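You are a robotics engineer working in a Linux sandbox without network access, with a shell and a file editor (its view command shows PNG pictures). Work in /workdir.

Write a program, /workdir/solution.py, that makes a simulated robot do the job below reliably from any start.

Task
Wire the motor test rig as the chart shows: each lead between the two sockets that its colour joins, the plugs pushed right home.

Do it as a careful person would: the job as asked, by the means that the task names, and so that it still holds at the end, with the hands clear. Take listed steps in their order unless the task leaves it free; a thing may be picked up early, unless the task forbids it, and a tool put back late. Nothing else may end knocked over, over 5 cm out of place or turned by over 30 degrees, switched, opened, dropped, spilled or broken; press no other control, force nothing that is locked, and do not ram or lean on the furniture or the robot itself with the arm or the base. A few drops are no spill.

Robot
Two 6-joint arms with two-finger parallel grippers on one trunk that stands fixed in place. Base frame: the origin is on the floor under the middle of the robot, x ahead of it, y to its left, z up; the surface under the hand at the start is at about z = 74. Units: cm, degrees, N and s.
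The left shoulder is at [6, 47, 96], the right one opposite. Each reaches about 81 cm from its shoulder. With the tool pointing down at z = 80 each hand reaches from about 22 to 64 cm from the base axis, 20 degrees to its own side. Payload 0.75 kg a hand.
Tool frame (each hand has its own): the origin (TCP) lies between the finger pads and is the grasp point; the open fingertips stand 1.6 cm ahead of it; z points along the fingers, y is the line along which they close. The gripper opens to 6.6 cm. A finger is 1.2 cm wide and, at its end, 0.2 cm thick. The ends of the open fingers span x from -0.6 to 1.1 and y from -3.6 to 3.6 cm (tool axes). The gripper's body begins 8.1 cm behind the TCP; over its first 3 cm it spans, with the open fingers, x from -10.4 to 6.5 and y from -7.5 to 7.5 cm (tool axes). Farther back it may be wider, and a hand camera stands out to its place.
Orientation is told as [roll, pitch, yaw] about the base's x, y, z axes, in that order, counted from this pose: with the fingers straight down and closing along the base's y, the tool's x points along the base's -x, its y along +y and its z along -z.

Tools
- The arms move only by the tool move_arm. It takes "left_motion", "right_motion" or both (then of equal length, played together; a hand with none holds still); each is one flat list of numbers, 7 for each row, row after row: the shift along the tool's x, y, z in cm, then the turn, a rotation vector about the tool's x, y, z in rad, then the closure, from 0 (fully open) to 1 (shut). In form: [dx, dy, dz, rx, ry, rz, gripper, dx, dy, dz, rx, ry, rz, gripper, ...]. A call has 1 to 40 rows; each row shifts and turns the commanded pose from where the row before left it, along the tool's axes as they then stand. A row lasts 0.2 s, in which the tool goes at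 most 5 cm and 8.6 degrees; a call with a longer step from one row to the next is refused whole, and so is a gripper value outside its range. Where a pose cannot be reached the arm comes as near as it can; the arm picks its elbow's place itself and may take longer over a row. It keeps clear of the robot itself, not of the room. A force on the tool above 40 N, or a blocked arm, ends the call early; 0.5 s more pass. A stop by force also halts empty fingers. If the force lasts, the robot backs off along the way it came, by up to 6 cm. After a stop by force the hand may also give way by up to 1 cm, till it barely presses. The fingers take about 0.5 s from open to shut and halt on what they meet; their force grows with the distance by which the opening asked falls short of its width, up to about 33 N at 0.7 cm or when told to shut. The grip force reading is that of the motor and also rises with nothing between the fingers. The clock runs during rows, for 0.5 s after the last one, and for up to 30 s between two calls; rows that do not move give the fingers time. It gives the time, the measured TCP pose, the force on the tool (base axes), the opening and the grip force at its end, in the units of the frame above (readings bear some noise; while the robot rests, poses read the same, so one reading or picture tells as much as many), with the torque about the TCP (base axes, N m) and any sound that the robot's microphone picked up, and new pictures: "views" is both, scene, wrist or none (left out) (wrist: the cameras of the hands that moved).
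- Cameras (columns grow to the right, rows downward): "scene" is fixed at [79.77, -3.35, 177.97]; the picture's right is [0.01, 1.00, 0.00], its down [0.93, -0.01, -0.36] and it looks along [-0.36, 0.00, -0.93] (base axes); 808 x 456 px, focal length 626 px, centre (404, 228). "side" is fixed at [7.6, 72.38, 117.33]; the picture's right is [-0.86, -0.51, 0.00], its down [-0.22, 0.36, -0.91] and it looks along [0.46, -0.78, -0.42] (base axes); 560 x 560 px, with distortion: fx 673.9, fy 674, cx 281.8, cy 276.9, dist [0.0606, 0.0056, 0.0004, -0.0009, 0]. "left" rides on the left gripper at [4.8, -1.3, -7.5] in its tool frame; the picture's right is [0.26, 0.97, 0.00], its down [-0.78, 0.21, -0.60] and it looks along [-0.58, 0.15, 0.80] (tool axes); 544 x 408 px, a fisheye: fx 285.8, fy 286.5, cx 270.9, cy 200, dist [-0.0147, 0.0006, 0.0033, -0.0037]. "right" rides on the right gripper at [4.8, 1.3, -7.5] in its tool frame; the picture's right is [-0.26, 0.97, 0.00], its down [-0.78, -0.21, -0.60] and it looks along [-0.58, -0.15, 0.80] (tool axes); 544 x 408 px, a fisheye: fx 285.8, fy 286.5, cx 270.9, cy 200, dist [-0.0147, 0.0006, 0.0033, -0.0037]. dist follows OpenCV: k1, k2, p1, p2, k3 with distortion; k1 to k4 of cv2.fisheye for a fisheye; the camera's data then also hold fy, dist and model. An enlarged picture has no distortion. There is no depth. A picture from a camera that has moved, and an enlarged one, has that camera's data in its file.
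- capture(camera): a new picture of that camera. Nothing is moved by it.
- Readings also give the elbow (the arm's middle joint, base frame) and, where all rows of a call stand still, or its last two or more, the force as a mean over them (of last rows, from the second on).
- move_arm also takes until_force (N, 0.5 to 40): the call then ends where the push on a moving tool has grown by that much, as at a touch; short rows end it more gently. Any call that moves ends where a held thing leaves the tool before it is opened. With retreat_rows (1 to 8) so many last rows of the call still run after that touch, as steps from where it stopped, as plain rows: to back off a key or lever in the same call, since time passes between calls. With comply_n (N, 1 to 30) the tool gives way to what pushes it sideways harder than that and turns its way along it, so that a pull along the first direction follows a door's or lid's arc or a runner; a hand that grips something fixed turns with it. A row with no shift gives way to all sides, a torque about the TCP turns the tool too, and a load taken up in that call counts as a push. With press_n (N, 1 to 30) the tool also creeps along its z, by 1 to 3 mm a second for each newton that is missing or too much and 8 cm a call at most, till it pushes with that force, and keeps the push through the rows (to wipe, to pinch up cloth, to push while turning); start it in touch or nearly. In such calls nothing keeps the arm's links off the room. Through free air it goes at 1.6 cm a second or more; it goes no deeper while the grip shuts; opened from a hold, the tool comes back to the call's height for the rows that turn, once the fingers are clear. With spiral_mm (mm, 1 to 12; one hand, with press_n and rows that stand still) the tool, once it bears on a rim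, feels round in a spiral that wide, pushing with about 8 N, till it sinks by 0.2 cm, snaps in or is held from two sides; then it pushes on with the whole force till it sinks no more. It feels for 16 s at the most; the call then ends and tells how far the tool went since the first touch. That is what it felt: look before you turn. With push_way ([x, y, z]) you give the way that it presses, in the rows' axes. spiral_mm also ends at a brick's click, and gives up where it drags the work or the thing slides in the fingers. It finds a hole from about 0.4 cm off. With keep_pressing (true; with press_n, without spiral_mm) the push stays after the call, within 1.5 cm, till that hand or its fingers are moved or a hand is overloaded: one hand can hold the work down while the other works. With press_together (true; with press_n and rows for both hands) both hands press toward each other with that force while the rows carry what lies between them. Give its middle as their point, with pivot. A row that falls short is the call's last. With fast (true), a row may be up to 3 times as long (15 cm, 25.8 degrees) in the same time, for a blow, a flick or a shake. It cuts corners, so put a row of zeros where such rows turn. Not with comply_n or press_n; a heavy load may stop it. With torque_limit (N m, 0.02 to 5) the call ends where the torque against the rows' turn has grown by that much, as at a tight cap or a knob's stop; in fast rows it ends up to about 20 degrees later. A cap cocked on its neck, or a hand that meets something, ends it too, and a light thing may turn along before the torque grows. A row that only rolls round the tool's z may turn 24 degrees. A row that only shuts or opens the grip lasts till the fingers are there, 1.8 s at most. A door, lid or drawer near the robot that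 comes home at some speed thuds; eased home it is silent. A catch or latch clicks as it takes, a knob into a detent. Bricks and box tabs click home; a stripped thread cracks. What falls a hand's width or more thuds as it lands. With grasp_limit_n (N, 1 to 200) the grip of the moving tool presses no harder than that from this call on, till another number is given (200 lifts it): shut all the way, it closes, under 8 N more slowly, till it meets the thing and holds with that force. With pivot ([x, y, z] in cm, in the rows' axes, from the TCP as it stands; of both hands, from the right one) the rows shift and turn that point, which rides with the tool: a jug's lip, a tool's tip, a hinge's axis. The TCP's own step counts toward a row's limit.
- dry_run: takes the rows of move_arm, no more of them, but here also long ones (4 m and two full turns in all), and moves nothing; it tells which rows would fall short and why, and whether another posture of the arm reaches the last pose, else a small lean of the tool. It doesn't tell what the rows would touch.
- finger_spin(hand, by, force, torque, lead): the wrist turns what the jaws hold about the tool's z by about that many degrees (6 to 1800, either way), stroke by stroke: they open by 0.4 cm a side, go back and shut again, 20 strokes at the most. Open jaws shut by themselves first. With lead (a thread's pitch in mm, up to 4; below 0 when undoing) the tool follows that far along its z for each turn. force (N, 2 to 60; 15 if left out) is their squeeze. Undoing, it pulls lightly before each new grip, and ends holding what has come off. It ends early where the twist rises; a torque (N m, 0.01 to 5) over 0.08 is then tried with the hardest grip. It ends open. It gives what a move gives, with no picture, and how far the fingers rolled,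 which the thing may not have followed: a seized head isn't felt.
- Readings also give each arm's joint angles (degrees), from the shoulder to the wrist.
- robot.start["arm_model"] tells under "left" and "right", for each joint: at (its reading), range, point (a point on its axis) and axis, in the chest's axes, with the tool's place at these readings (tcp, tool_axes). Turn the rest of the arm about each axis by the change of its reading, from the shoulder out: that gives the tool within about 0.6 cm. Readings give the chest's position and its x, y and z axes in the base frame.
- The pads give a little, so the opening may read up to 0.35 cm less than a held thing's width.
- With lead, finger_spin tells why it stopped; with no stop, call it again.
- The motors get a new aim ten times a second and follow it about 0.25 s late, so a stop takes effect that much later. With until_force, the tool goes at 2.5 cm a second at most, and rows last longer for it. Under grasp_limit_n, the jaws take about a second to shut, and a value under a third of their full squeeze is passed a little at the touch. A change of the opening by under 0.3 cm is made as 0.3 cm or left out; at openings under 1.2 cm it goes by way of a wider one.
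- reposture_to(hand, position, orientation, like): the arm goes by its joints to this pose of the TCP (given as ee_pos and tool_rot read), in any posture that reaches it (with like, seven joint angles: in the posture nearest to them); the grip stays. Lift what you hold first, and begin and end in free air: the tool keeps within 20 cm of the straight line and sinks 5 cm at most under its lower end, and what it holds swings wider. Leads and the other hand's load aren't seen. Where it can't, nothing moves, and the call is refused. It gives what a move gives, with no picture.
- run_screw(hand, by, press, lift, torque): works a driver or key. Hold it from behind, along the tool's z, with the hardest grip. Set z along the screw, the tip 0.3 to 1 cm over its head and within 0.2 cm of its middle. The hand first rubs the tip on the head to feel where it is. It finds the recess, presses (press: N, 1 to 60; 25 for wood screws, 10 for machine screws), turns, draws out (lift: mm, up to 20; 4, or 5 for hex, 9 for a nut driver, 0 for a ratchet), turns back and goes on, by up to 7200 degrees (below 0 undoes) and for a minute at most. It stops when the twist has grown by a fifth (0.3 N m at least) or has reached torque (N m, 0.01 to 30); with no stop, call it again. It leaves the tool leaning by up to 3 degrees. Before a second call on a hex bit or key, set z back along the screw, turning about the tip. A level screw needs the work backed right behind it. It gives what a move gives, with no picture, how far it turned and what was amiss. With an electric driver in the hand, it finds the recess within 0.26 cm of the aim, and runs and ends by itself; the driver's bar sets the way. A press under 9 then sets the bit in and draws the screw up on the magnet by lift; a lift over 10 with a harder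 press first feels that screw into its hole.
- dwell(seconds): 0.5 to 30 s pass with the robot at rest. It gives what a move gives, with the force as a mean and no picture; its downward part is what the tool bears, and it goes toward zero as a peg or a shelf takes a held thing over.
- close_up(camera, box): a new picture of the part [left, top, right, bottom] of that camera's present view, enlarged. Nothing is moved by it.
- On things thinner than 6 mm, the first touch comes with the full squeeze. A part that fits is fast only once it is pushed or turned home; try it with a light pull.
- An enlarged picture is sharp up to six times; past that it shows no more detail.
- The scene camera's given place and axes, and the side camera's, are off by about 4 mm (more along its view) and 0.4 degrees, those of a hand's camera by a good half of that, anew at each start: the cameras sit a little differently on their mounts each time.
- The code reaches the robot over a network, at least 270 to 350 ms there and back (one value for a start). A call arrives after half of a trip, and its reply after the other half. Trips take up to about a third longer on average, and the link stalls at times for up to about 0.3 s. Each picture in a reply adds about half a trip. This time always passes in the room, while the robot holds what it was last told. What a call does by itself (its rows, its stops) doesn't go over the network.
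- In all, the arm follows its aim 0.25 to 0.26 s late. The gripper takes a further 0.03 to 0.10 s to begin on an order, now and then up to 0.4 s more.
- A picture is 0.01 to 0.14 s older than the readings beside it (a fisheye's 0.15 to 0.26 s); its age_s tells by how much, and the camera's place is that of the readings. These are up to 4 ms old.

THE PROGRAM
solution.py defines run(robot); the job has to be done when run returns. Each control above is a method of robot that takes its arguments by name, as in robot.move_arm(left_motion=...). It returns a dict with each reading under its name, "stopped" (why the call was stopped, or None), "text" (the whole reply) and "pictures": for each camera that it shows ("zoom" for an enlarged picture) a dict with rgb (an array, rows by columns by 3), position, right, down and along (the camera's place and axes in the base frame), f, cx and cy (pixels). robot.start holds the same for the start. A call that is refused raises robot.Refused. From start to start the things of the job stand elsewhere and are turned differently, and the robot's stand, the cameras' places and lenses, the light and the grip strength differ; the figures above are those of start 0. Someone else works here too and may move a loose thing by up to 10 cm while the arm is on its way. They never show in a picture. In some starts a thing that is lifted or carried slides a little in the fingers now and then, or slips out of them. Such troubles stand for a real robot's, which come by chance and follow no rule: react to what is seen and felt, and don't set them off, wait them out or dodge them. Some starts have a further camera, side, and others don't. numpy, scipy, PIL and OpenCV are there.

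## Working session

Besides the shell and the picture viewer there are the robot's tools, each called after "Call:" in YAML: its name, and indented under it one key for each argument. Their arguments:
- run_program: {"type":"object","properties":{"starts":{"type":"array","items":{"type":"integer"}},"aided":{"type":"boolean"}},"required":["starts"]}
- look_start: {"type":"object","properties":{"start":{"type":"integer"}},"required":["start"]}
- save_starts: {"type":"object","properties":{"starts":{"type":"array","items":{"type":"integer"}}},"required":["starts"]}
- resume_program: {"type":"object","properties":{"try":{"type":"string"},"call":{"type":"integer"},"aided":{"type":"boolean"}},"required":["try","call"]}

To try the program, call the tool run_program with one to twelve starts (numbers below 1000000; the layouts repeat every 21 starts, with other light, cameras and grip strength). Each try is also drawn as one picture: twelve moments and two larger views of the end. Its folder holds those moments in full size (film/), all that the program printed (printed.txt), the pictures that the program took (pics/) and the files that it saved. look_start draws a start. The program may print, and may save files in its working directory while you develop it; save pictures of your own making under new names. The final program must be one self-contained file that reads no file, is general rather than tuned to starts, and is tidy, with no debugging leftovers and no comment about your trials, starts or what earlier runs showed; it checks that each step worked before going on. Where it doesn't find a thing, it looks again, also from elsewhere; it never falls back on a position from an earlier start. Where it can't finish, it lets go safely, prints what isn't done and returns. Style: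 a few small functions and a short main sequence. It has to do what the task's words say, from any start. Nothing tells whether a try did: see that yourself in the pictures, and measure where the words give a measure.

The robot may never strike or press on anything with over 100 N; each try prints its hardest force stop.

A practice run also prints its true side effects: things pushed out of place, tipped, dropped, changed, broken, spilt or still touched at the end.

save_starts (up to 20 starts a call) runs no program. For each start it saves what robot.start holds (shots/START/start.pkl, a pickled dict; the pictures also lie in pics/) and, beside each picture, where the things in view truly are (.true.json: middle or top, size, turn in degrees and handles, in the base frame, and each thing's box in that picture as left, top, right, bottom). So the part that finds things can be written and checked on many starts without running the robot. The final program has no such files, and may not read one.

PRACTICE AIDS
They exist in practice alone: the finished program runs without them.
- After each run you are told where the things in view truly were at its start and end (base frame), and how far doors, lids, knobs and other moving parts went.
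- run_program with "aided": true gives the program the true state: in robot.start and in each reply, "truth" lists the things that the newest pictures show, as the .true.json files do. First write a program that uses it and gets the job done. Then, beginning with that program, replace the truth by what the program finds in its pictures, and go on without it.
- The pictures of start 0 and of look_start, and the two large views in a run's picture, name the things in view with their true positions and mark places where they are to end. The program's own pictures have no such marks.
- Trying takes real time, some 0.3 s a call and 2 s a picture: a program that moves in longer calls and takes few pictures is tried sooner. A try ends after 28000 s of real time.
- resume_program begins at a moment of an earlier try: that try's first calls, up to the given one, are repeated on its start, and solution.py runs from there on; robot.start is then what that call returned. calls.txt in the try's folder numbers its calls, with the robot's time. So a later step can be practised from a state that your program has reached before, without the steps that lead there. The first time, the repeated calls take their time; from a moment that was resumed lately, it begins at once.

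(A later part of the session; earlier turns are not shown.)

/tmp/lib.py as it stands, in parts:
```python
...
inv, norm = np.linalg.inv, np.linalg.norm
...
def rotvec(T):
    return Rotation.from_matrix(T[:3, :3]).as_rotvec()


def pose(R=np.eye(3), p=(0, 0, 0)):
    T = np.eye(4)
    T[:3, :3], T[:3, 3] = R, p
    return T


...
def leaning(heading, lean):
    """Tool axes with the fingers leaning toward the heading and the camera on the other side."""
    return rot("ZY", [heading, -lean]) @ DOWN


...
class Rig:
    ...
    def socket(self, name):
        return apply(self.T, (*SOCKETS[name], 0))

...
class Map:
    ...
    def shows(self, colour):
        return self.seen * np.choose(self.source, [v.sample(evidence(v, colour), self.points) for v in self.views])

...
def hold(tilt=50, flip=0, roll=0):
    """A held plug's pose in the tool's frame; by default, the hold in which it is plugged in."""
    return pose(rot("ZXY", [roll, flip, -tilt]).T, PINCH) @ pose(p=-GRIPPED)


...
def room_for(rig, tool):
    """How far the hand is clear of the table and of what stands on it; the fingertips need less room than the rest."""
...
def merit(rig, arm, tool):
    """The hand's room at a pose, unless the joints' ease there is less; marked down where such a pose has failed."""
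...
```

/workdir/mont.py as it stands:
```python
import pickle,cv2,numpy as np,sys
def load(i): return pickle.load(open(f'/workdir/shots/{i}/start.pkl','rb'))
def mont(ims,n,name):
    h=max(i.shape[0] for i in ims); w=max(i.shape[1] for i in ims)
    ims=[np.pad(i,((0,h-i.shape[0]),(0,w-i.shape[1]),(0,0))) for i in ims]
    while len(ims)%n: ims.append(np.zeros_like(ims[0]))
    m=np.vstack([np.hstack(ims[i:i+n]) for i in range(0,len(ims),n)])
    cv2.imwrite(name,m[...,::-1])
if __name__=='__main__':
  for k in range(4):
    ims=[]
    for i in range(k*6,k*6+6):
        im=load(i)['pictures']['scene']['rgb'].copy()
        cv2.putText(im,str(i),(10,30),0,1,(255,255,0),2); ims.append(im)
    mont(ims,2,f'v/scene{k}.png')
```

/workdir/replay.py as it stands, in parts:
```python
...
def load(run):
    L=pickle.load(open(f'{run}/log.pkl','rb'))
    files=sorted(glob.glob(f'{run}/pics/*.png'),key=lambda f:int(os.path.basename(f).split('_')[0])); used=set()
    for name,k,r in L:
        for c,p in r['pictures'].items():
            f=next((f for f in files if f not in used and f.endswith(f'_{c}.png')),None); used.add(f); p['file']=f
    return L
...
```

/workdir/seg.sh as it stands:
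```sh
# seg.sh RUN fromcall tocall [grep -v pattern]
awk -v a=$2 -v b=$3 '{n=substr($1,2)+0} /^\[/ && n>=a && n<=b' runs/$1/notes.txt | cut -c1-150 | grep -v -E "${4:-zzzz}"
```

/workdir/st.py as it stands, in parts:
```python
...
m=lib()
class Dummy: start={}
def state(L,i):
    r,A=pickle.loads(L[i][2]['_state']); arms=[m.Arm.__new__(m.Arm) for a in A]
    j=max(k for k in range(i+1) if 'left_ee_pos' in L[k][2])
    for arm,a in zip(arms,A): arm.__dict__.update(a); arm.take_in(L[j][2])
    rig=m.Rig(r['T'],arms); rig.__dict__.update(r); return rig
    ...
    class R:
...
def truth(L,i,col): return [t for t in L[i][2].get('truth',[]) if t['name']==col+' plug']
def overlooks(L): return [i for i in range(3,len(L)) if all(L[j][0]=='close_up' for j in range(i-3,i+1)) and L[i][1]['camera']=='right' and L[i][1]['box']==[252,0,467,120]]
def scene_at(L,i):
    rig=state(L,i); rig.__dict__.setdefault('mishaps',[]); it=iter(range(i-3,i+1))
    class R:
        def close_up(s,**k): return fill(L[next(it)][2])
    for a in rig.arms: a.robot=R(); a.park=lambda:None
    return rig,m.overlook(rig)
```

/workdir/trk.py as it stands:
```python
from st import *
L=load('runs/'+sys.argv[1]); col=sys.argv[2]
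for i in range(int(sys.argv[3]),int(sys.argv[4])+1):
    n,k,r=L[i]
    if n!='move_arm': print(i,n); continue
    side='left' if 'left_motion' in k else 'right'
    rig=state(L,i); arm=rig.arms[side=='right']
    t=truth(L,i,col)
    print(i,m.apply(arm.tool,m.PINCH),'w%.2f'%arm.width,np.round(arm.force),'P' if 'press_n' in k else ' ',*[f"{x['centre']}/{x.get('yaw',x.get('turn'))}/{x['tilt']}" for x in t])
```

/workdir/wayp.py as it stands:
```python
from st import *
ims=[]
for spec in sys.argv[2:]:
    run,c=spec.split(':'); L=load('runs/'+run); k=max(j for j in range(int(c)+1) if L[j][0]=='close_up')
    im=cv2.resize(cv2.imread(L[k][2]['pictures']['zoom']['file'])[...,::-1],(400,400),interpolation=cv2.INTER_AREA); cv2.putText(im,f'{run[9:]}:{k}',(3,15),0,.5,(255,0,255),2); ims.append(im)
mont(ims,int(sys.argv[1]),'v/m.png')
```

View /workdir/v/m.png

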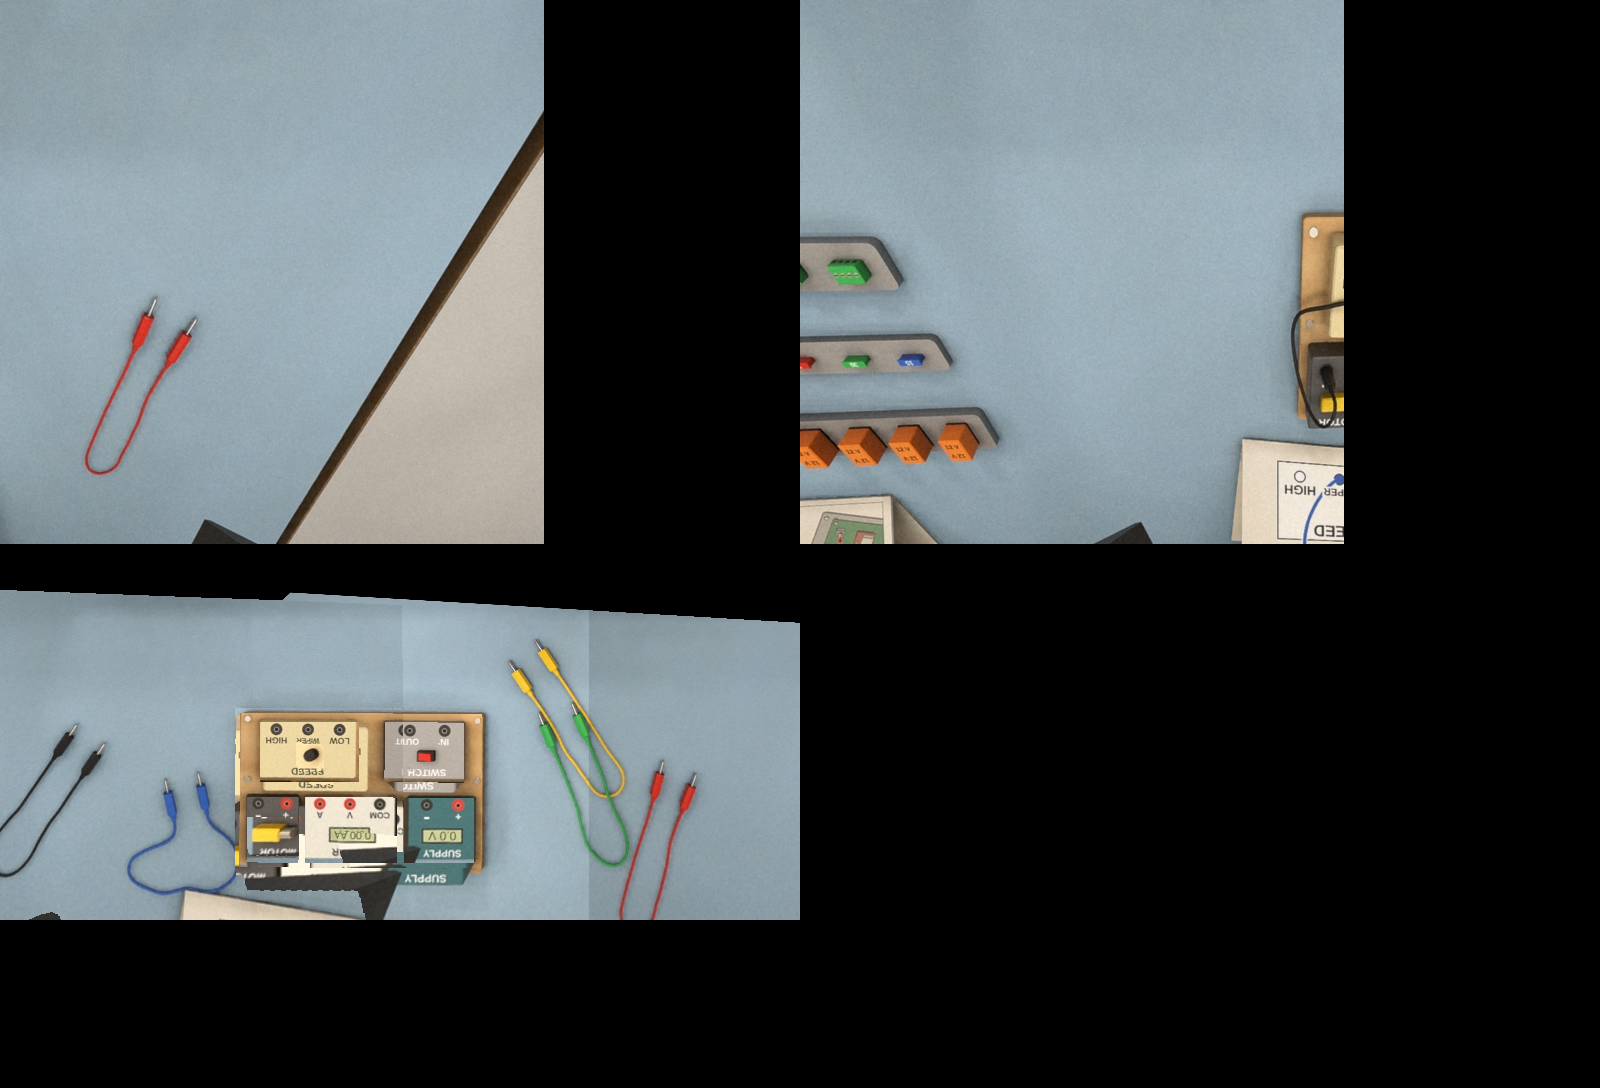

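```bash
cd /workdir && cat t_plan.py | head -30; cat > t_order.py <<'E'
from st import *
import itertools
SIGHT=np.array([(4.8,-1.3,-7.5),(4.8,1.3,-7.5),(2.8,0,-1.5)])
m.HAND=np.vstack([m.HAND]+[np.linspace(a,b,8) for a,b in itertools.combinations(SIGHT,2)])
N={'OUT':'SWITCH OUT','A':'METER A','COM':'METER COM','LOW':'SPEED LOW','M+':'MOTOR +','WIP':'SPEED WIPER','M-':'MOTOR -','S-':'SUPPLY -','S+':'SUPPLY +','IN':'SWITCH IN'}
rigs=[]
for s in (9,0,3):
    L=load(f'runs/027_start{s}'); r=state(L,40); r.mishaps=[]; rigs.append(r); print(s,r.T[:2,3],np.degrees(m.rotvec(r.T))[2].round())
for order in sys.argv[1:]:
    print(order); done=[]
    for n in order.split():
        out=[]
        for rig in rigs:
            rig.plugged={N[d]:1 for d in done}
            for arm in rig.arms:
                v=[(m.merit(rig,arm,m.pose(m.leaning(h,0),rig.socket(N[n]))@m.inv(m.hold())),h) for h in range(-130,131,10)]
                b=max(v); out.append(f"{arm.side[0]}{b[0]:5.1f}@{b[1]:<4d}({sum(x>.45 for x,_ in v):2d})")
            out.append('|')
        print(f'  {n:4s}',*out); done.append(n)
E
python3 t_order.py "OUT A COM LOW M+ WIP M- S- S+ IN" "OUT A M+ WIP M- S- COM LOW S+ IN" "M- S- OUT A COM LOW M+ WIP S+ IN"
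```

```text
from replay import *
import json,time
from mont import load as ld
m=lib()
class R: pass
RY={}
def setup(s):
    r=R(); r.start=ld(s); arms=[m.Arm(r,k) for k in ('left','right')]
    sc,T=m.search_rig(m.View(r.start['pictures']['scene'])); rig=m.Rig(T,arms)
    th={}
    for f in glob.glob(f'shots/{s}/pics/*.true.json'):
        t=json.load(open(f))
        for x in (t if isinstance(t,list) else t['things']):
            if x['name'].endswith('plug'): th[(x['name'],*x['centre'])]=x
    return rig,arms,list(th.values())
ORDER=[('yellow','SWITCH OUT'),('yellow','METER A'),('green','METER COM'),('green','SPEED LOW'),('blue','MOTOR +'),('blue','SPEED WIPER'),('black','MOTOR -'),('black','SUPPLY -'),('red','SUPPLY +'),('red','SWITCH IN')]
if __name__=='__main__':
  for s in range(21):
    rig,arms,th=setup(s); line=f'{s:2} y={rig.T[1,3]:5.1f} '
    for c in m.COLOURS:
        line+=c[:3]+':'
        for x in th:
            if x['name']==c+' plug':
                P=m.lying(np.array(x['centre'])+.65*m.rot('Z',x['yaw']+90)[:,0],x['yaw']+90)
                line+='%.1f/%.1f '%tuple(max(0,m.merit(rig,a,P@m.inv(m.hold()))) for a in arms)
    print(line); line='      '; t=time.time()
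    for c,n in ORDER:
        o=[m.best_seat(rig,a,n,m.hold()) for a in arms]; rig.plugged[n]=c
        line+=n.split()[1]+':'+'/'.join('-' if q<=0 else '%.1f@%d'%(q,round(np.degrees(np.arctan2(T[1,2],T[0,2])))) for q,T in o)+' '
    print(line)
9 [ 49.64 -14.87] 1.0
0 [ 50.64 -10.31] 0.0
3 [49.21 -5.59] -0.0
OUT A COM LOW M+ WIP M- S- S+ IN
  OUT  l  1.4@-30 ( 6) r  1.5@0   (12) | l  1.5@-20 ( 9) r  1.5@90  (12) | l  1.5@-90 (12) r  1.5@90  (11) |
  A    l -3.4@70  ( 0) r  1.5@-20 (11) | l -3.4@60  ( 0) r  1.5@-20 (10) | l  0.2@-50 ( 0) r  1.5@-20 ( 9) |
  COM  l -3.4@70  ( 0) r  0.5@10  ( 1) | l  0.6@-60 ( 1) r  0.7@20  ( 2) | l  1.3@-70 ( 2) r  0.7@20  ( 2) |
  LOW  l -0.4@-60 ( 0) r  1.5@-20 (11) | l  0.8@-40 ( 2) r  1.5@90  (13) | l  1.4@-30 ( 3) r  1.5@0   (12) |
  M+   l -3.4@70  ( 0) r  1.3@60  ( 4) | l -3.4@60  ( 0) r  1.5@60  ( 5) | l -3.5@70  ( 0) r  1.1@70  ( 6) |
  WIP  l -3.4@60  ( 0) r  1.5@100 ( 9) | l -0.3@-60 ( 0) r  1.5@90  ( 9) | l  0.0@-80 ( 0) r  1.5@90  ( 8) |
  M-   l -3.4@70  ( 0) r  1.5@70  ( 4) | l -3.4@60  ( 0) r  1.5@70  ( 4) | l -3.5@70  ( 0) r  1.5@70  ( 5) |
  S-   l  0.8@-30 ( 2) r  0.2@-30 ( 0) | l  1.2@-70 ( 4) r -0.0@80  ( 0) | l  1.5@-80 ( 3) r -0.0@60  ( 0) |
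  S+   l  1.3@-70 ( 5) r  0.8@0   ( 3) | l  1.5@-70 ( 7) r  0.4@10  ( 0) | l  1.5@-80 ( 7) r -0.3@60  ( 0) |
  IN   l  1.5@-20 ( 8) r  1.5@0   ( 5) | l  1.5@-10 (11) r  1.5@0   ( 4) | l  1.5@-90 (11) r  1.0@0   ( 2) |
OUT A M+ WIP M- S- COM LOW S+ IN
  OUT  l  1.4@-30 ( 6) r  1.5@0   (12) | l  1.5@-20 ( 9) r  1.5@90  (12) | l  1.5@-90 (12) r  1.5@90  (11) |
  A    l -3.4@70  ( 0) r  1.5@-20 (11) | l -3.4@60  ( 0) r  1.5@-20 (10) | l  0.2@-50 ( 0) r  1.5@-20 ( 9) |
  M+   l -3.4@70  ( 0) r  1.3@60  ( 4) | l -3.4@60  ( 0) r  1.5@60  ( 5) | l -3.5@70  ( 0) r  1.3@0   ( 6) |
  WIP  l -3.4@60  ( 0) r  1.5@-30 (15) | l  0.1@-60 ( 0) r  1.5@90  (14) | l  0.9@-30 ( 4) r  1.5@-10 (12) |
  M-   l -3.4@70  ( 0) r  1.5@70  ( 4) | l -3.4@60  ( 0) r  1.5@70  ( 4) | l -3.5@70  ( 0) r  1.5@70  ( 5) |
  S-   l  0.8@-30 ( 2) r  1.4@90  ( 4) | l  1.2@-70 ( 4) r  1.0@80  ( 4) | l  1.5@-80 ( 3) r  1.0@80  ( 2) |
  COM  l -3.4@70  ( 0) r  0.5@10  ( 1) | l -0.0@-60 ( 0) r  0.7@20  ( 2) | l -0.0@-80 ( 0) r  0.7@20  ( 2) |
  LOW  l -0.4@-60 ( 0) r  1.5@-20 ( 5) | l  0.8@-40 ( 2) r  1.5@-10 ( 6) | l  1.4@-30 ( 3) r  1.5@-10 ( 6) |
  S+   l  1.3@-70 ( 5) r  0.8@0   ( 3) | l  1.5@-70 ( 7) r  0.4@10  ( 0) | l  1.5@-80 ( 7) r -0.3@60  ( 0) |
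  IN   l  1.5@-20 ( 8) r  1.5@0   ( 5) | l  1.5@-10 (11) r  1.5@0   ( 4) | l  1.5@-90 (11) r  1.0@0   ( 2) |
M- S- OUT A COM LOW M+ WIP S+ IN
  M-   l -3.4@70  ( 0) r  1.5@-30 (11) | l -3.4@60  ( 0) r  1.5@70  (10) | l -3.5@70  ( 0) r  1.5@-20 (10) |
  S-   l  0.8@-30 ( 2) r  1.5@0   ( 9) | l  1.2@-70 ( 6) r  1.5@70  ( 8) | l  1.5@-10 ( 7) r  1.4@20  ( 4) |
  OUT  l  1.4@-30 ( 6) r  1.5@0   (12) | l  1.5@-20 ( 9) r  1.5@90  (12) | l  1.5@-90 (12) r  1.5@90  (11) |
  A    l -3.4@70  ( 0) r  1.5@-20 ( 7) | l -3.4@60  ( 0) r  1.5@-20 ( 6) | l  0.2@-50 ( 0) r  1.5@-20 ( 5) |
  COM  l -3.4@70  ( 0) r  0.5@10  ( 1) | l -0.0@-60 ( 0) r  0.7@20  ( 2) | l -0.0@-80 ( 0) r  0.7@20  ( 2) |
  LOW  l -0.4@-60 ( 0) r  1.5@-20 (11) | l  0.8@-40 ( 2) r  1.5@-10 (13) | l  1.4@-30 ( 3) r  1.5@0   (12) |
  M+   l -3.4@70  ( 0) r  0.7@-10 ( 1) | l -3.4@60  ( 0) r  0.8@0   ( 2) | l -3.5@70  ( 0) r  0.8@-10 ( 2) |
  WIP  l -3.4@60  ( 0) r  1.5@80  ( 8) | l -0.3@-60 ( 0) r  1.5@80  ( 8) | l  0.0@-80 ( 0) r  1.5@80  ( 8) |
  S+   l  1.3@-70 ( 5) r  0.8@0   ( 3) | l  1.5@-70 ( 7) r  0.4@10  ( 0) | l  1.5@-80 ( 7) r -0.3@60  ( 0) |
  IN   l  1.5@-20 ( 8) r  1.5@0   ( 5) | l  1.5@-10 (11) r  1.5@0   ( 4) | l  1.5@-90 (11) r  1.0@0   ( 2) |
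```

```bash
cd /workdir && cat > t_order2.py <<'E'
from st import *
import itertools
SIGHT=np.array([(4.8,-1.3,-7.5),(4.8,1.3,-7.5),(2.8,0,-1.5)])
m.HAND=np.vstack([m.HAND]+[np.linspace(a,b,8) for a,b in itertools.combinations(SIGHT,2)])
N={'OUT':'SWITCH OUT','A':'METER A','COM':'METER COM','LOW':'SPEED LOW','M+':'MOTOR +','WIP':'SPEED WIPER','M-':'MOTOR -','S-':'SUPPLY -','S+':'SUPPLY +','IN':'SWITCH IN'}
rigs=[]
for s in (9,0,3):
    L=load(f'runs/027_start{s}'); r=state(L,40); r.mishaps=[]; rigs.append(r)
H=range(-110,111,10); base={}; pair={}
for n in N:
    for rig in rigs: rig.plugged={}
    tools=lambda rig:[m.pose(m.leaning(h,0),rig.socket(N[n]))@m.inv(m.hold()) for h in H]
    base[n]=np.array([[[m.merit(rig,a,T) for T in tools(rig)] for a in rig.arms] for rig in rigs])
    for o in N:
        rig=rigs[1]; rig.plugged={N[o]:1}; pair[n,o]=np.array([m.room_for(rig,T) for T in tools(rig)])
pickle.dump((base,pair),open('/tmp/ord.pkl','wb'))
leads=[('OUT','A'),('COM','LOW'),('M+','WIP'),('M-','S-'),('S+','IN')]; R=[]
for perm in itertools.permutations(leads):
    for flips in itertools.product((1,-1),repeat=5):
        order=[n for l,f in zip(perm,flips) for n in l[::f]]; v=[]
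        for i,n in enumerate(order):
            M=base[n]
            for o in order[:i]: M=np.minimum(M,pair[n,o])
            if n in('M+','WIP','M-','S-'): M=M[:,1:]
            if n in('S+','IN'): M=M[:,:1]
            v.append(np.sort(M.reshape(3,-1),1)[:,-2:].mean(1).min())
        R.append((round(min(v),2),round(sum(v),1),' '.join(f'{n}:{x:.1f}' for n,x in zip(order,v))))
R.sort(reverse=True); seen=set()
for r in R:
    key=tuple(w.split(':')[0] for w in r[2].split() if w.split(':')[0] in('A','COM','M+','S-'))
    if sum(k==key for k in seen)<1 and 'S+' in r[2].split()[-2]: seen.add(key); print(r)
E
python3 t_order2.py | head -24
```

```text
(np.float64(0.41), np.float64(12.8), 'OUT:1.5 A:1.4 M+:1.2 WIP:1.5 S-:1.0 M-:1.5 COM:0.4 LOW:1.5 S+:1.3 IN:1.5')
(np.float64(0.41), np.float64(12.5), 'M-:1.5 S-:1.3 OUT:1.5 A:1.4 M+:0.6 WIP:1.5 COM:0.4 LOW:1.5 S+:1.3 IN:1.5')
(np.float64(0.41), np.float64(12.4), 'S-:1.3 M-:1.5 OUT:1.5 A:1.4 COM:0.4 LOW:1.5 M+:0.6 WIP:1.4 S+:1.3 IN:1.5')
(np.float64(0.41), np.float64(12.1), 'OUT:1.5 A:1.4 S-:1.0 M-:1.5 M+:0.6 WIP:1.5 COM:0.4 LOW:1.5 S+:1.3 IN:1.5')
(np.float64(0.41), np.float64(12.1), 'OUT:1.5 A:1.4 S-:1.0 M-:1.5 COM:0.4 LOW:1.5 M+:0.6 WIP:1.4 S+:1.3 IN:1.5')
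(np.float64(0.4), np.float64(12.2), 'M-:1.5 S-:1.3 M+:1.2 WIP:1.5 OUT:1.5 A:0.4 COM:0.4 LOW:1.5 S+:1.3 IN:1.5')
(np.float64(0.4), np.float64(12.1), 'M+:1.3 WIP:1.5 S-:1.3 M-:1.5 OUT:1.5 A:0.4 COM:0.4 LOW:1.5 S+:1.3 IN:1.5')
(np.float64(0.4), np.float64(11.8), 'M+:1.3 WIP:1.5 OUT:1.5 A:0.4 S-:1.0 M-:1.5 COM:0.4 LOW:1.5 S+:1.3 IN:1.5')
(np.float64(0.11), np.float64(12.2), 'S-:1.3 M-:1.5 COM:1.5 LOW:1.5 OUT:1.5 A:0.1 M+:0.6 WIP:1.4 S+:1.3 IN:1.5')
(np.float64(0.11), np.float64(11.7), 'COM:1.5 LOW:1.5 S-:0.8 M-:1.5 OUT:1.5 A:0.1 M+:0.6 WIP:1.4 S+:1.3 IN:1.5')
(np.float64(-0.04), np.float64(12.4), 'COM:1.5 LOW:1.5 OUT:1.5 A:1.1 WIP:1.5 M+:1.1 S-:-0.0 M-:1.5 S+:1.3 IN:1.5')
(np.float64(-0.04), np.float64(11.8), 'COM:1.5 LOW:1.5 OUT:1.5 A:1.1 S-:-0.0 M-:1.5 M+:0.6 WIP:1.4 S+:1.3 IN:1.5')
(np.float64(-0.04), np.float64(11.7), 'OUT:1.5 A:1.4 M+:1.2 WIP:1.5 COM:0.4 LOW:1.5 S-:-0.0 M-:1.5 S+:1.3 IN:1.5')
(np.float64(-0.04), np.float64(11.6), 'OUT:1.5 A:1.4 COM:0.4 LOW:1.5 WIP:1.5 M+:1.1 S-:-0.0 M-:1.5 S+:1.3 IN:1.5')
(np.float64(-0.04), np.float64(11.4), 'M+:1.3 WIP:1.5 COM:1.3 LOW:1.5 OUT:1.5 A:0.0 S-:-0.0 M-:1.5 S+:1.3 IN:1.5')
(np.float64(-0.04), np.float64(11.4), 'COM:1.5 LOW:1.5 WIP:1.5 M+:1.1 OUT:1.5 A:0.0 S-:-0.0 M-:1.5 S+:1.3 IN:1.5')
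(np.float64(-0.04), np.float64(11.1), 'OUT:1.5 A:1.4 COM:0.4 LOW:1.5 S-:-0.0 M-:1.5 M+:0.6 WIP:1.4 S+:1.3 IN:1.5')
(np.float64(-0.04), np.float64(10.8), 'M+:1.3 WIP:1.5 OUT:1.5 A:0.4 COM:0.4 LOW:1.5 S-:-0.0 M-:1.5 S+:1.3 IN:1.5')
(np.float64(-0.07), np.float64(12.5), 'S-:1.3 M-:1.5 M+:1.2 WIP:1.5 COM:1.2 LOW:1.5 OUT:1.5 A:-0.1 S+:1.3 IN:1.5')
(np.float64(-0.07), np.float64(12.5), 'M+:1.3 WIP:1.5 S-:1.3 M-:1.5 COM:1.2 LOW:1.5 OUT:1.5 A:-0.1 S+:1.3 IN:1.5')
(np.float64(-0.07), np.float64(12.2), 'S-:1.3 M-:1.5 COM:1.5 LOW:1.5 M+:0.8 WIP:1.4 OUT:1.5 A:-0.1 S+:1.3 IN:1.5')
(np.float64(-0.07), np.float64(12.1), 'M+:1.3 WIP:1.5 COM:1.3 LOW:1.5 S-:0.8 M-:1.5 OUT:1.5 A:-0.1 S+:1.3 IN:1.5')
(np.float64(-0.07), np.float64(12.1), 'COM:1.5 LOW:1.5 WIP:1.5 M+:1.1 S-:0.8 M-:1.5 OUT:1.5 A:-0.1 S+:1.3 IN:1.5')
(np.float64(-0.07), np.float64(11.8), 'COM:1.5 LOW:1.5 S-:0.8 M-:1.5 M+:0.8 WIP:1.4 OUT:1.5 A:-0.1 S+:1.3 IN:1.5')
```

```bash
cd /workdir && sh seg.sh 027_start9 394 465 "settle|near|bear"; python3 trk.py 027_start9 blue 400 450 | cut -c1-140 | awk 'NR%3==0'; python3 wayp.py 4 027_start9:458 027_start9:460 027_start9:462 027_start11:368 027_start11:370 027_start11:372 027_start7:403 027_start7:433
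```

```text
[394] plugs blue 1.18(53.3,-32.6,74.5)@0 1.17(53.3,-36.9,74.5)@0 0.53(59.1,-36.9,74.5)@-75
[400] inspect 1.15 [0.78 0.79 0.78] [ 55.08 -36.66  74.35] [1.38 1.67] T[53.9, -37.1, 74.6]/90
[400]   crossed [ 55.07 -36.64  74.5 ] 1.3 0.91
[400] MOVE MOTOR + right (53.5,-36.7,74.5)@1 [  -0.    0. -110.] 1.25 (43.5,-35.5,74.5)@-15 True
[411] grip 1.03 [-0.23 -0.04 -0.07] T[53.9, -37.1, 74.6]/90
[419] turned 1.12 [-0.16 -0.93 -0.42] [-1.14 -2.42  5.8 ] T[44.0, -37.1, 75.0]/104
[420] regrip 1.03 T[43.7, -37.4, 74.6]/91
[423] held 0.81 1.03 [0.38 0.03 0.  ] [ 0.32  0.33 -0.3 ] T[43.1, -37.5, 78.4]/92
[425] held 0.79 1.04 [0.32 0.03 0.01] [-0.08  0.8  -0.47] T[54.1, -23.9, 87.6]/3
[425] seat MOTOR + 1.06 60.0
[429] held 0.73 1.04 [ 0.34  0.03 -0.02] [-0.14  0.98 -0.54] T[54.8, -23.8, 80.8]/3
[429] way 0.84 [0.56 0.45 0.  ] [ 0.09 -0.01  0.  ] T[54.8, -23.8, 80.8]/3
[436] spiral [-0.01  0.03 -0.99] [-3.7 -1.8  3.7] T[54.1, -24.1, 79.8]/3
[446] regrasp 0 1.04 [ 0.05 -0.04 -1.36] T[54.1, -24.2, 79.9]/1
[449] DONE MOTOR + T[54.0, -24.2, 79.3]/1
[456] plugs blue 1.03(53.0,-30.9,74.5)@0 0.51(64.1,-29.8,74.5)@-30 0.40(59.2,-30.9,74.5)@180
[462] inspect 1.02 [0.68 0.71 0.85] [ 54.71 -30.59  74.99] [ 9.7 10. ] T[53.7, -31.1, 74.9]/74
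[462]   crossed [ 54.75 -30.57  75.04] 13.54 22.54
[462] SETBACK no hand can get at the plug
402 [ 54.42 -36.75  75.76] w3.00 [-7. -2.  2.]   [53.9, -32.9, 74.6]/-90.0/90 [53.9, -37.1, 74.6]/-90.0/90
405 [ 55.06 -36.52  75.33] w2.20 [-6. -1.  2.]   [53.9, -32.9, 74.6]/-90.0/90 [53.9, -37.1, 74.6]/-90.0/90
408 [ 55.14 -36.64  75.22] w2.20 [2. 0. 2.]   [53.9, -32.9, 74.6]/-90.0/90 [53.9, -37.1, 74.6]/-90.0/90
411 [ 55.04 -36.68  74.26] w1.03 [-2. -0.  4.]   [53.9, -32.9, 74.6]/-90.0/90 [53.9, -37.1, 74.6]/-90.0/90
414 [ 44.91 -35.85  75.83] w1.03 [1. 1. 3.]   [52.9, -33.4, 74.6]/-155.0/90 [43.8, -36.0, 76.1]/-106.0/94
417 [ 44.89 -35.85  74.4 ] w1.11 [-0.  1.  2.]   [52.9, -33.4, 74.6]/-155.0/90 [43.8, -36.0, 74.7]/-105.0/93
420 [ 45.01 -37.18  74.51] w1.03 [-3. -1.  8.]   [52.9, -33.4, 74.6]/-155.0/90 [43.7, -37.4, 74.6]/-107.0/91
423 close_up
426 [ 55.14 -23.32  83.97] w1.04 [-2.  0.  2.]   [53.7, -31.1, 74.8]/180.0/75 [54.7, -23.6, 83.5]/-33.0/2
429 close_up
432 [ 54.49 -23.67  82.87] w1.03 [ 8.  1. -5.]   [53.7, -31.1, 74.9]/161.0/74 [54.0, -24.0, 82.4]/-32.0/3
435 [ 54.48 -23.71  81.73] w1.03 [1. 0. 3.]   [53.7, -31.1, 74.9]/161.0/74 [54.0, -24.1, 81.3]/-33.0/3
438 [ 54.6  -23.75  80.3 ] w1.03 [-2. -1. 20.]   [53.7, -31.1, 74.9]/161.0/74 [54.1, -24.1, 79.8]/-33.0/3
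441 [ 54.07 -24.02  79.65] w2.23 [ 1.  1. -0.]   [53.7, -31.1, 74.9]/161.0/74 [54.0, -24.2, 79.9]/-34.0/0
444 [ 54.35 -23.97  79.86] w2.23 [-2. -0. -3.]   [53.7, -31.1, 74.9]/161.0/74 [54.0, -24.2, 79.9]/-34.0/0
447 [ 54.47 -23.97  79.93] w1.04 [3. 1. 6.]   [53.7, -31.1, 74.9]/161.0/74 [54.1, -24.2, 79.8]/-33.0/1
450 [ 54.36 -24.23  79.24] w2.53 [1. 0. 2.]   [53.7, -31.1, 74.9]/161.0/74 [54.0, -24.2, 79.3]/-32.0/1
```

View /workdir/v/m.png

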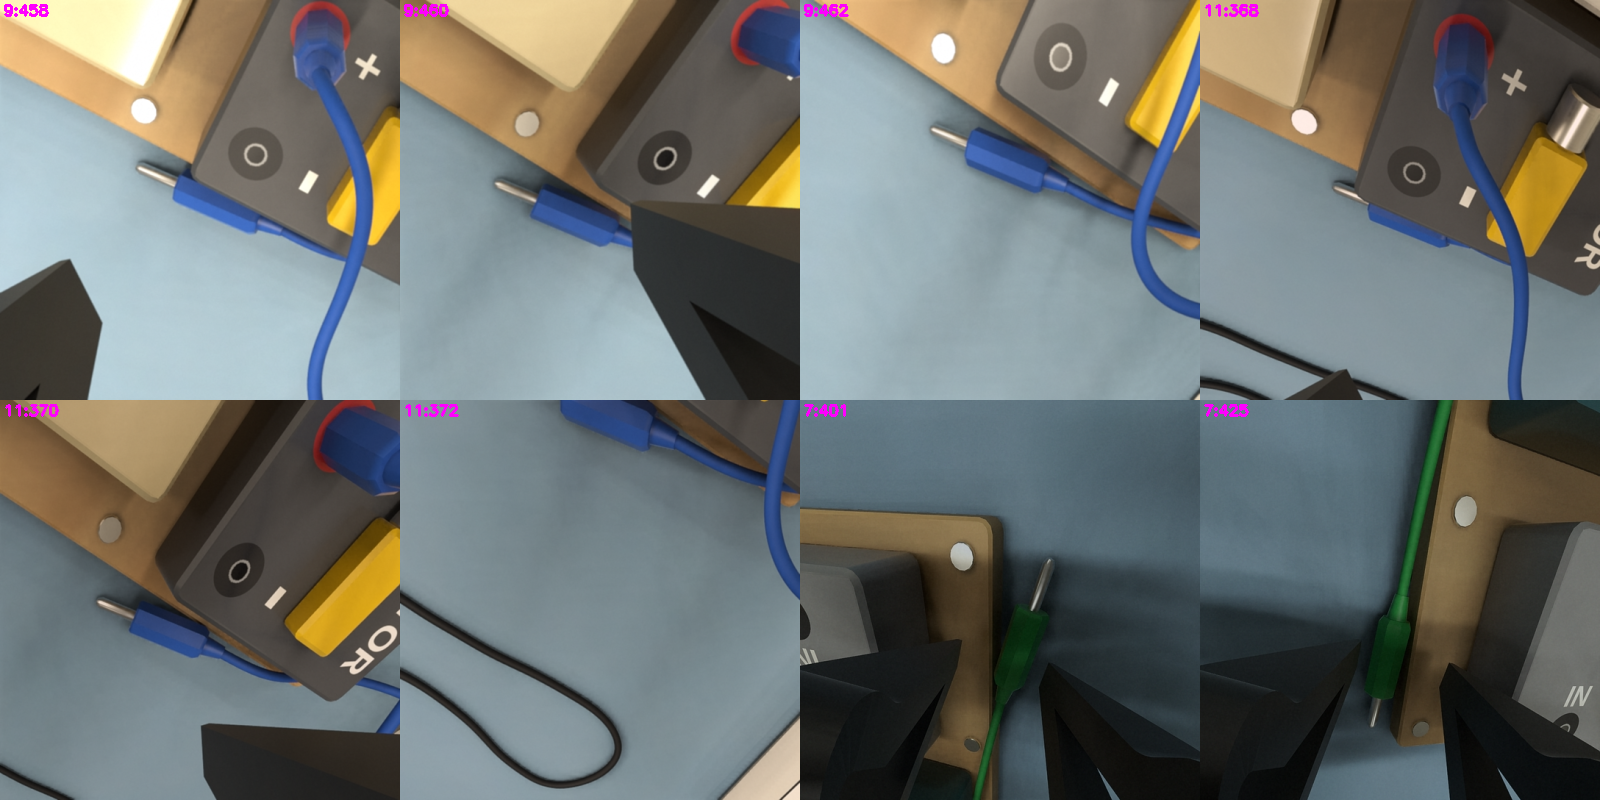

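```bash
cd /workdir && sh seg.sh 027_start7 395 590 "settle|plugs|crossed|inspect|bear|held|way|spiral|seat|regr"; python3 trk.py 027_start7 green 403 408 | cut -c1-150; python3 trk.py 027_start7 green 433 437| cut -c1-150; python3 wayp.py 4 027_start7:456 027_start7:545 027_start7:568 027_start7:592
```

```text
[397] MOVE SPEED LOW left (45.1,11.6,74.6)@-14 [ 18.   0. -95.] 0.58 (44.2,17.4,74.5)@-60 False
[401] near 1.1 0.79 [45.05 11.61 74.67] [ 0.04 -0.02  0.05] [-0.54 -1.1  -6.19]
[407] grip 0.0 [ 0.93  0.28 -0.37] T[45.6, 11.0, 74.6]/90
[407] SETBACK the fingers didn't close on the plug alone
[421] MOVE SPEED LOW left (44.9,11.3,74.5)@-6 [-162.    0.  100.] -0.31 (44.2,17.4,74.5)@-60 False
[425] near 1.12 0.83 [45.05 11.18 74.49] [-0.02 -0.09 -0.12] [-0.13 -0.14 11.39]
[437] grip 0.0 [ 1.01  0.74 -0.37] T[45.6, 10.9, 74.6]/90
[437] SETBACK the fingers didn't close on the plug alone
[451] MOVE SPEED LOW left (44.9,11.2,74.5)@-4 [ 18.   0. -95.] -0.42 (44.2,17.4,74.5)@-60 False
[455] near 1.09 0.89 [44.87 11.09 74.52] [ 0.05 -0.08  0.04] [ 0.87 -1.01 -5.99]
[467] grip 0.0 [0.03 0.89 0.24] T[45.7, 10.9, 74.6]/90
[467] SETBACK the fingers didn't close on the plug alone
[482] MOVE MOTOR + right (39.8,-27.1,74.6)@-11 [ -0.   0. -50.] 1.52 None True
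[486] near 1.12 0.85 [ 39.95 -27.04  74.59] [ 0.02  0.06 -0.11] [-0.28 -0.14 -8.34]
[495] grip 1.04 [-0.13 -0.22  0.07] T[40.1, -27.6, 74.7]/92
[526] DONE MOTOR + T[53.9, -14.2, 79.3]/1
[539] MOVE SPEED WIPER right (42.9,-21.4,74.5)@18 [ -0.   0. -80.] 0.55 (37.4,-26.0,74.5)@0 True
[544] near 1.13 0.73 [ 42.89 -21.41  74.55] [-0.01  0.02 -0.04] [-0.53 -0.01  4.5 ]
[549] grip 0.0 [ 0.18 -0.14 -0.35] T[43.2, -21.4, 74.6]/90
[549] SETBACK the fingers didn't close on the plug alone
[563] MOVE SPEED WIPER right (42.7,-21.4,74.8)@17 [ -0.   0. -95.] 0.84 (37.4,-26.0,74.5)@0 True
[567] near 1.09 0.88 [ 42.56 -21.49  74.77] [ 0.01 -0.02  0.11] [ 0.73 -0.16  4.84]
[572] grip 0.0 [ 0.22 -0.12 -0.49] T[43.3, -21.3, 74.6]/90
[572] SETBACK the fingers didn't close on the plug alone
[586] MOVE SPEED WIPER right (42.8,-21.2,74.7)@13 [-18.   0. -80.] 1.53 (34.5,-20.4,74.5)@15 False
[590] near 1.13 0.76 [ 42.8  -21.27  74.67] [-0.02 -0.05 -0.02] [ 0.69 -0.11  1.85]
403 [46.79 11.18 75.57] w2.16 [ 1. -1.  3.]   [54.0, -2.4, 79.3]/-158.0/1 [45.7, 11.2, 74.7]/69.0/83
404 [46.72 11.25 75.4 ] w2.16 [0. 0. 5.]   [54.0, -2.4, 79.3]/-158.0/1 [45.7, 11.2, 74.7]/69.0/83
405 [46.72 11.24 75.38] w2.18 [0. 0. 7.] P [54.0, -2.4, 79.3]/-158.0/1 [45.7, 11.2, 74.7]/69.0/83
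406 [47.03 11.43 75.64] w0.00 [2. 1. 8.]   [54.0, -2.4, 79.3]/-158.0/1 [45.6, 11.0, 74.6]/83.0/90
407 [47.03 11.42 75.65] w0.00 [-2.  2.  4.]   [54.0, -2.4, 79.3]/-158.0/1 [45.6, 11.0, 74.6]/83.0/90
408 [47.04 11.42 75.65] w0.00 [-2.  2.  2.]   [54.0, -2.4, 79.3]/-158.0/1 [45.6, 11.0, 74.6]/83.0/90
433 [46.84 10.82 75.4 ] w2.26 [ 6. -4. 13.]   [54.0, -2.4, 79.3]/-158.0/1 [45.6, 10.9, 74.6]/83.0/89
434 [46.83 10.81 75.38] w2.28 [ 6. -4. 13.]   [54.0, -2.4, 79.3]/-158.0/1 [45.6, 10.9, 74.6]/83.0/89
435 [46.8  10.85 75.38] w2.32 [ 9. -8.  8.] P [54.0, -2.4, 79.3]/-158.0/1 [45.6, 10.9, 74.6]/83.0/89
436 [47.1  11.47 75.63] w0.00 [ 0.  0. 13.]   [54.0, -2.4, 79.3]/-158.0/1 [45.6, 10.8, 74.6]/90.0/90
437 [47.09 11.71 75.54] w0.00 [1. 1. 4.]   [54.0, -2.4, 79.3]/-158.0/1 [45.6, 10.9, 74.6]/89.0/90
```

View /workdir/v/m.png

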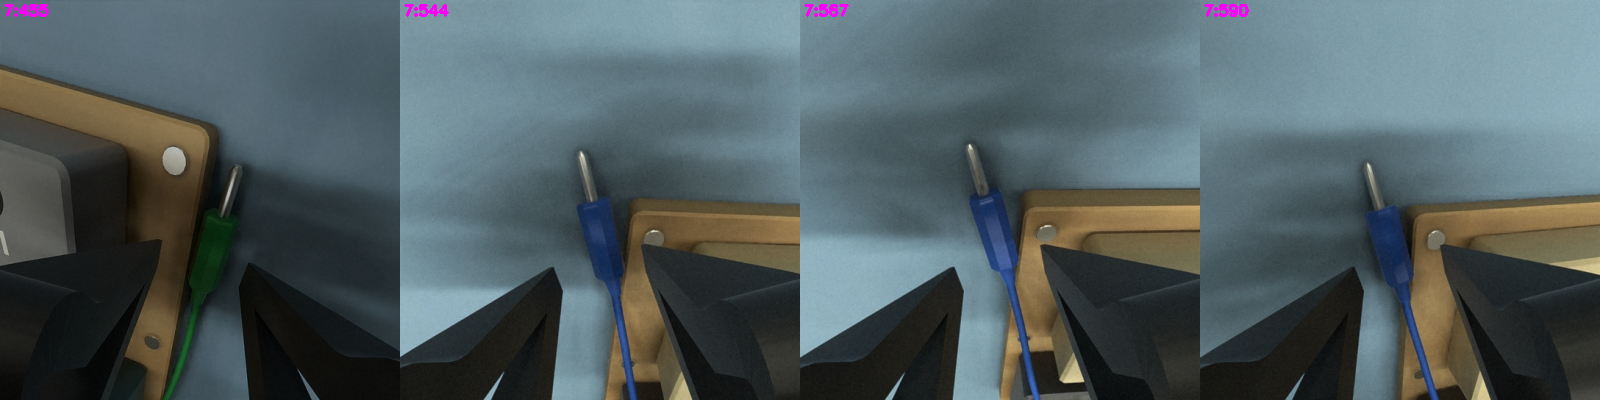

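```bash
cd /workdir && sh seg.sh 027_start2 545 580 "settle|near|bear"; python3 trk.py 027_start2 black 552 560 | cut -c1-150; sh seg.sh 027_start2 765 825 "settle|near"; python3 trk.py 027_start2 red 776 780 | cut -c1-150; python3 - <<'E'
from st import *
L=load('runs/027_start2'); ov=overlooks(L); ims=[]
for c,col in ((556,'black'),(812,'red')):
    i=min(j for j in ov if j>c); rig,scene=scene_at(L,i); print(i,[t['centre'] for j in range(i-3,i+1) for t in truth(L,j,col)])
    ims+=[cv2.imread(L[j][2]['pictures']['zoom']['file'])[...,::-1] for j in (i-3,i)]
    ims.append(cv2.resize(np.uint8(np.dstack([scene.shows(col)*255]*2+[scene.seen*90]))[100:372,220:492],(544,544)))
mont(ims,3,'v/m.png')
E
```

```text
[547] held 0.84 1.04 [ 0.13  0.03 -0.34] [-0.6  -0.02  0.11] T[42.8, -40.6, 78.5]/93
[549] held 0.82 1.04 [ 0.17  0.07 -0.42] [-0.53 -0.04 -0.06] T[53.8, -2.3, 88.7]/3
[549] seat SUPPLY - 0.84 90.0
[555] held 0.45 1.04 [-0.04  0.02 -0.75] [ 0.23 -0.58  0.12] T[54.2, -2.7, 80.8]/2
[555] SETBACK the plug slipped
[563] plugs black 0.50(52.9,5.2,75.5)@0 0.45(53.0,-20.7,78.7)@15 0.44(61.5,5.2,75.5)@180
[569] inspect 0.64 [0.28 0.32 0.33] [54.02  4.85 76.  ] [21.23 28.44] T[49.2, -3.8, 78.8]/89
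[576] inspect 0.43 [0.56 0.26 0.34] [ 53.48 -20.67  80.77] [ 99.17 -15.  ] T[54.0, -19.2, 79.3]/0
552 [54.83 -2.3  80.89] w1.04 [-11.  -6.   4.]   [54.3, -3.1, 80.8]/-44.0/3 [54.0, -22.8, 79.3]/-33.0/0
553 [54.69 -2.01 80.93] w1.04 [-10.  -7.   4.]   [54.2, -2.8, 80.9]/-44.0/3 [54.0, -22.8, 79.3]/-33.0/0
554 [54.75 -1.89 80.87] w1.04 [-10.  -7.   8.] P [54.2, -2.7, 80.8]/-44.0/2 [54.0, -22.8, 79.3]/-33.0/0
555 close_up
556 [54.69 -1.87 80.89] w1.04 [-1. -1.  5.]   [54.2, -2.7, 80.8]/-44.0/2 [54.0, -22.8, 79.3]/-33.0/0
557 [54.37 -1.74 80.77] w2.55 [2. 0. 3.]   [53.1, -2.2, 82.0]/-131.0/85 [54.0, -22.8, 79.3]/-33.0/0
558 [53.91 -5.21 81.75] w2.58 [14.  8. -6.]   [49.2, -3.8, 78.8]/168.0/90 [54.0, -22.8, 79.3]/-33.0/0
559 [ 33.81 -26.29 116.97] w6.58 [5. 4. 4.]   [49.2, -3.8, 78.8]/170.0/89 [54.0, -22.8, 79.3]/-33.0/0
560 close_up
[770] spiral [-0.53  0.04 -0.51] [-2.4  0.7 13.1] T[44.1, 0.1, 80.4]/13
[771]   bear 14 [-0.53  0.05 -0.51] [-3.   3.4 13. ] False T[44.1, 0.1, 80.4]/13
[772]   bear 20 [-0.55  0.02 -0.52] [-0.7  0.8 19.1] False T[44.1, 0.2, 80.4]/13
[778] regrasp 0 0.0 [-0.06  0.09 -1.15] T[44.7, -0.9, 79.0]/77
[778] SETBACK the plug fell out
[786] STANDING SWITCH IN
[794] regrasp 0 0.0 [ 0.02  0.06 -0.95] T[44.7, -0.9, 79.0]/77
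[794] SETBACK the plug fell out
[802] STANDING SWITCH IN
[810] regrasp 0 0.0 [-0.04 -0.01 -0.83] T[44.7, -0.9, 79.0]/77
[810] SETBACK the plug fell out
[818] plugs black 0.55(54.6,5.3,75.5)@0 0.38(52.8,-17.2,75.5)@15 0.37(60.1,-3.3,78.7)@180
[824] inspect 0.54 [0.28 0.48 0.4 ] [56.74  5.6  77.55] [-175.31  -15.  ] T[54.0, 1.8, 79.3]/0
776 [44.32  0.79 80.27] w2.24 [-1.  3.  2.]   [44.7, -0.9, 79.0]/-141.0/77 [54.0, 1.8, 79.3]/-170.0/0
777 [44.15  0.67 80.25] w2.24 [-1.  2.  2.]   [44.7, -0.9, 79.0]/-141.0/77 [54.0, 1.8, 79.3]/-170.0/0
778 [44.12  0.71 80.19] w0.00 [0. 2. 2.]   [44.7, -0.9, 79.0]/-141.0/77 [54.0, 1.8, 79.3]/-170.0/0
779 [44.1   0.81 80.11] w0.00 [ 0. -2.  2.]   [44.7, -0.9, 79.0]/-141.0/77 [54.0, 1.8, 79.3]/-170.0/0
780 [44.09  0.9  80.05] w2.49 [-1.  3.  3.]   [44.7, -0.9, 79.0]/-141.0/77 [54.0, 1.8, 79.3]/-170.0/0
563 [[49.2, -3.8, 78.8], [54.0, -22.8, 79.3], [49.2, -3.8, 78.8], [54.0, -22.8, 79.3], [49.2, -3.8, 78.8], [54.0, -22.8, 79.3], [49.2, -3.8, 78.8], [54.0, -22.8, 79.3]]
818 [[44.4, -1.1, 79.0], [54.0, 1.8, 79.3], [44.4, -1.1, 79.0], [54.0, 1.8, 79.3], [44.4, -1.1, 79.0], [54.0, 1.8, 79.3], [44.4, -1.1, 79.0], [54.0, 1.8, 79.3]]
```

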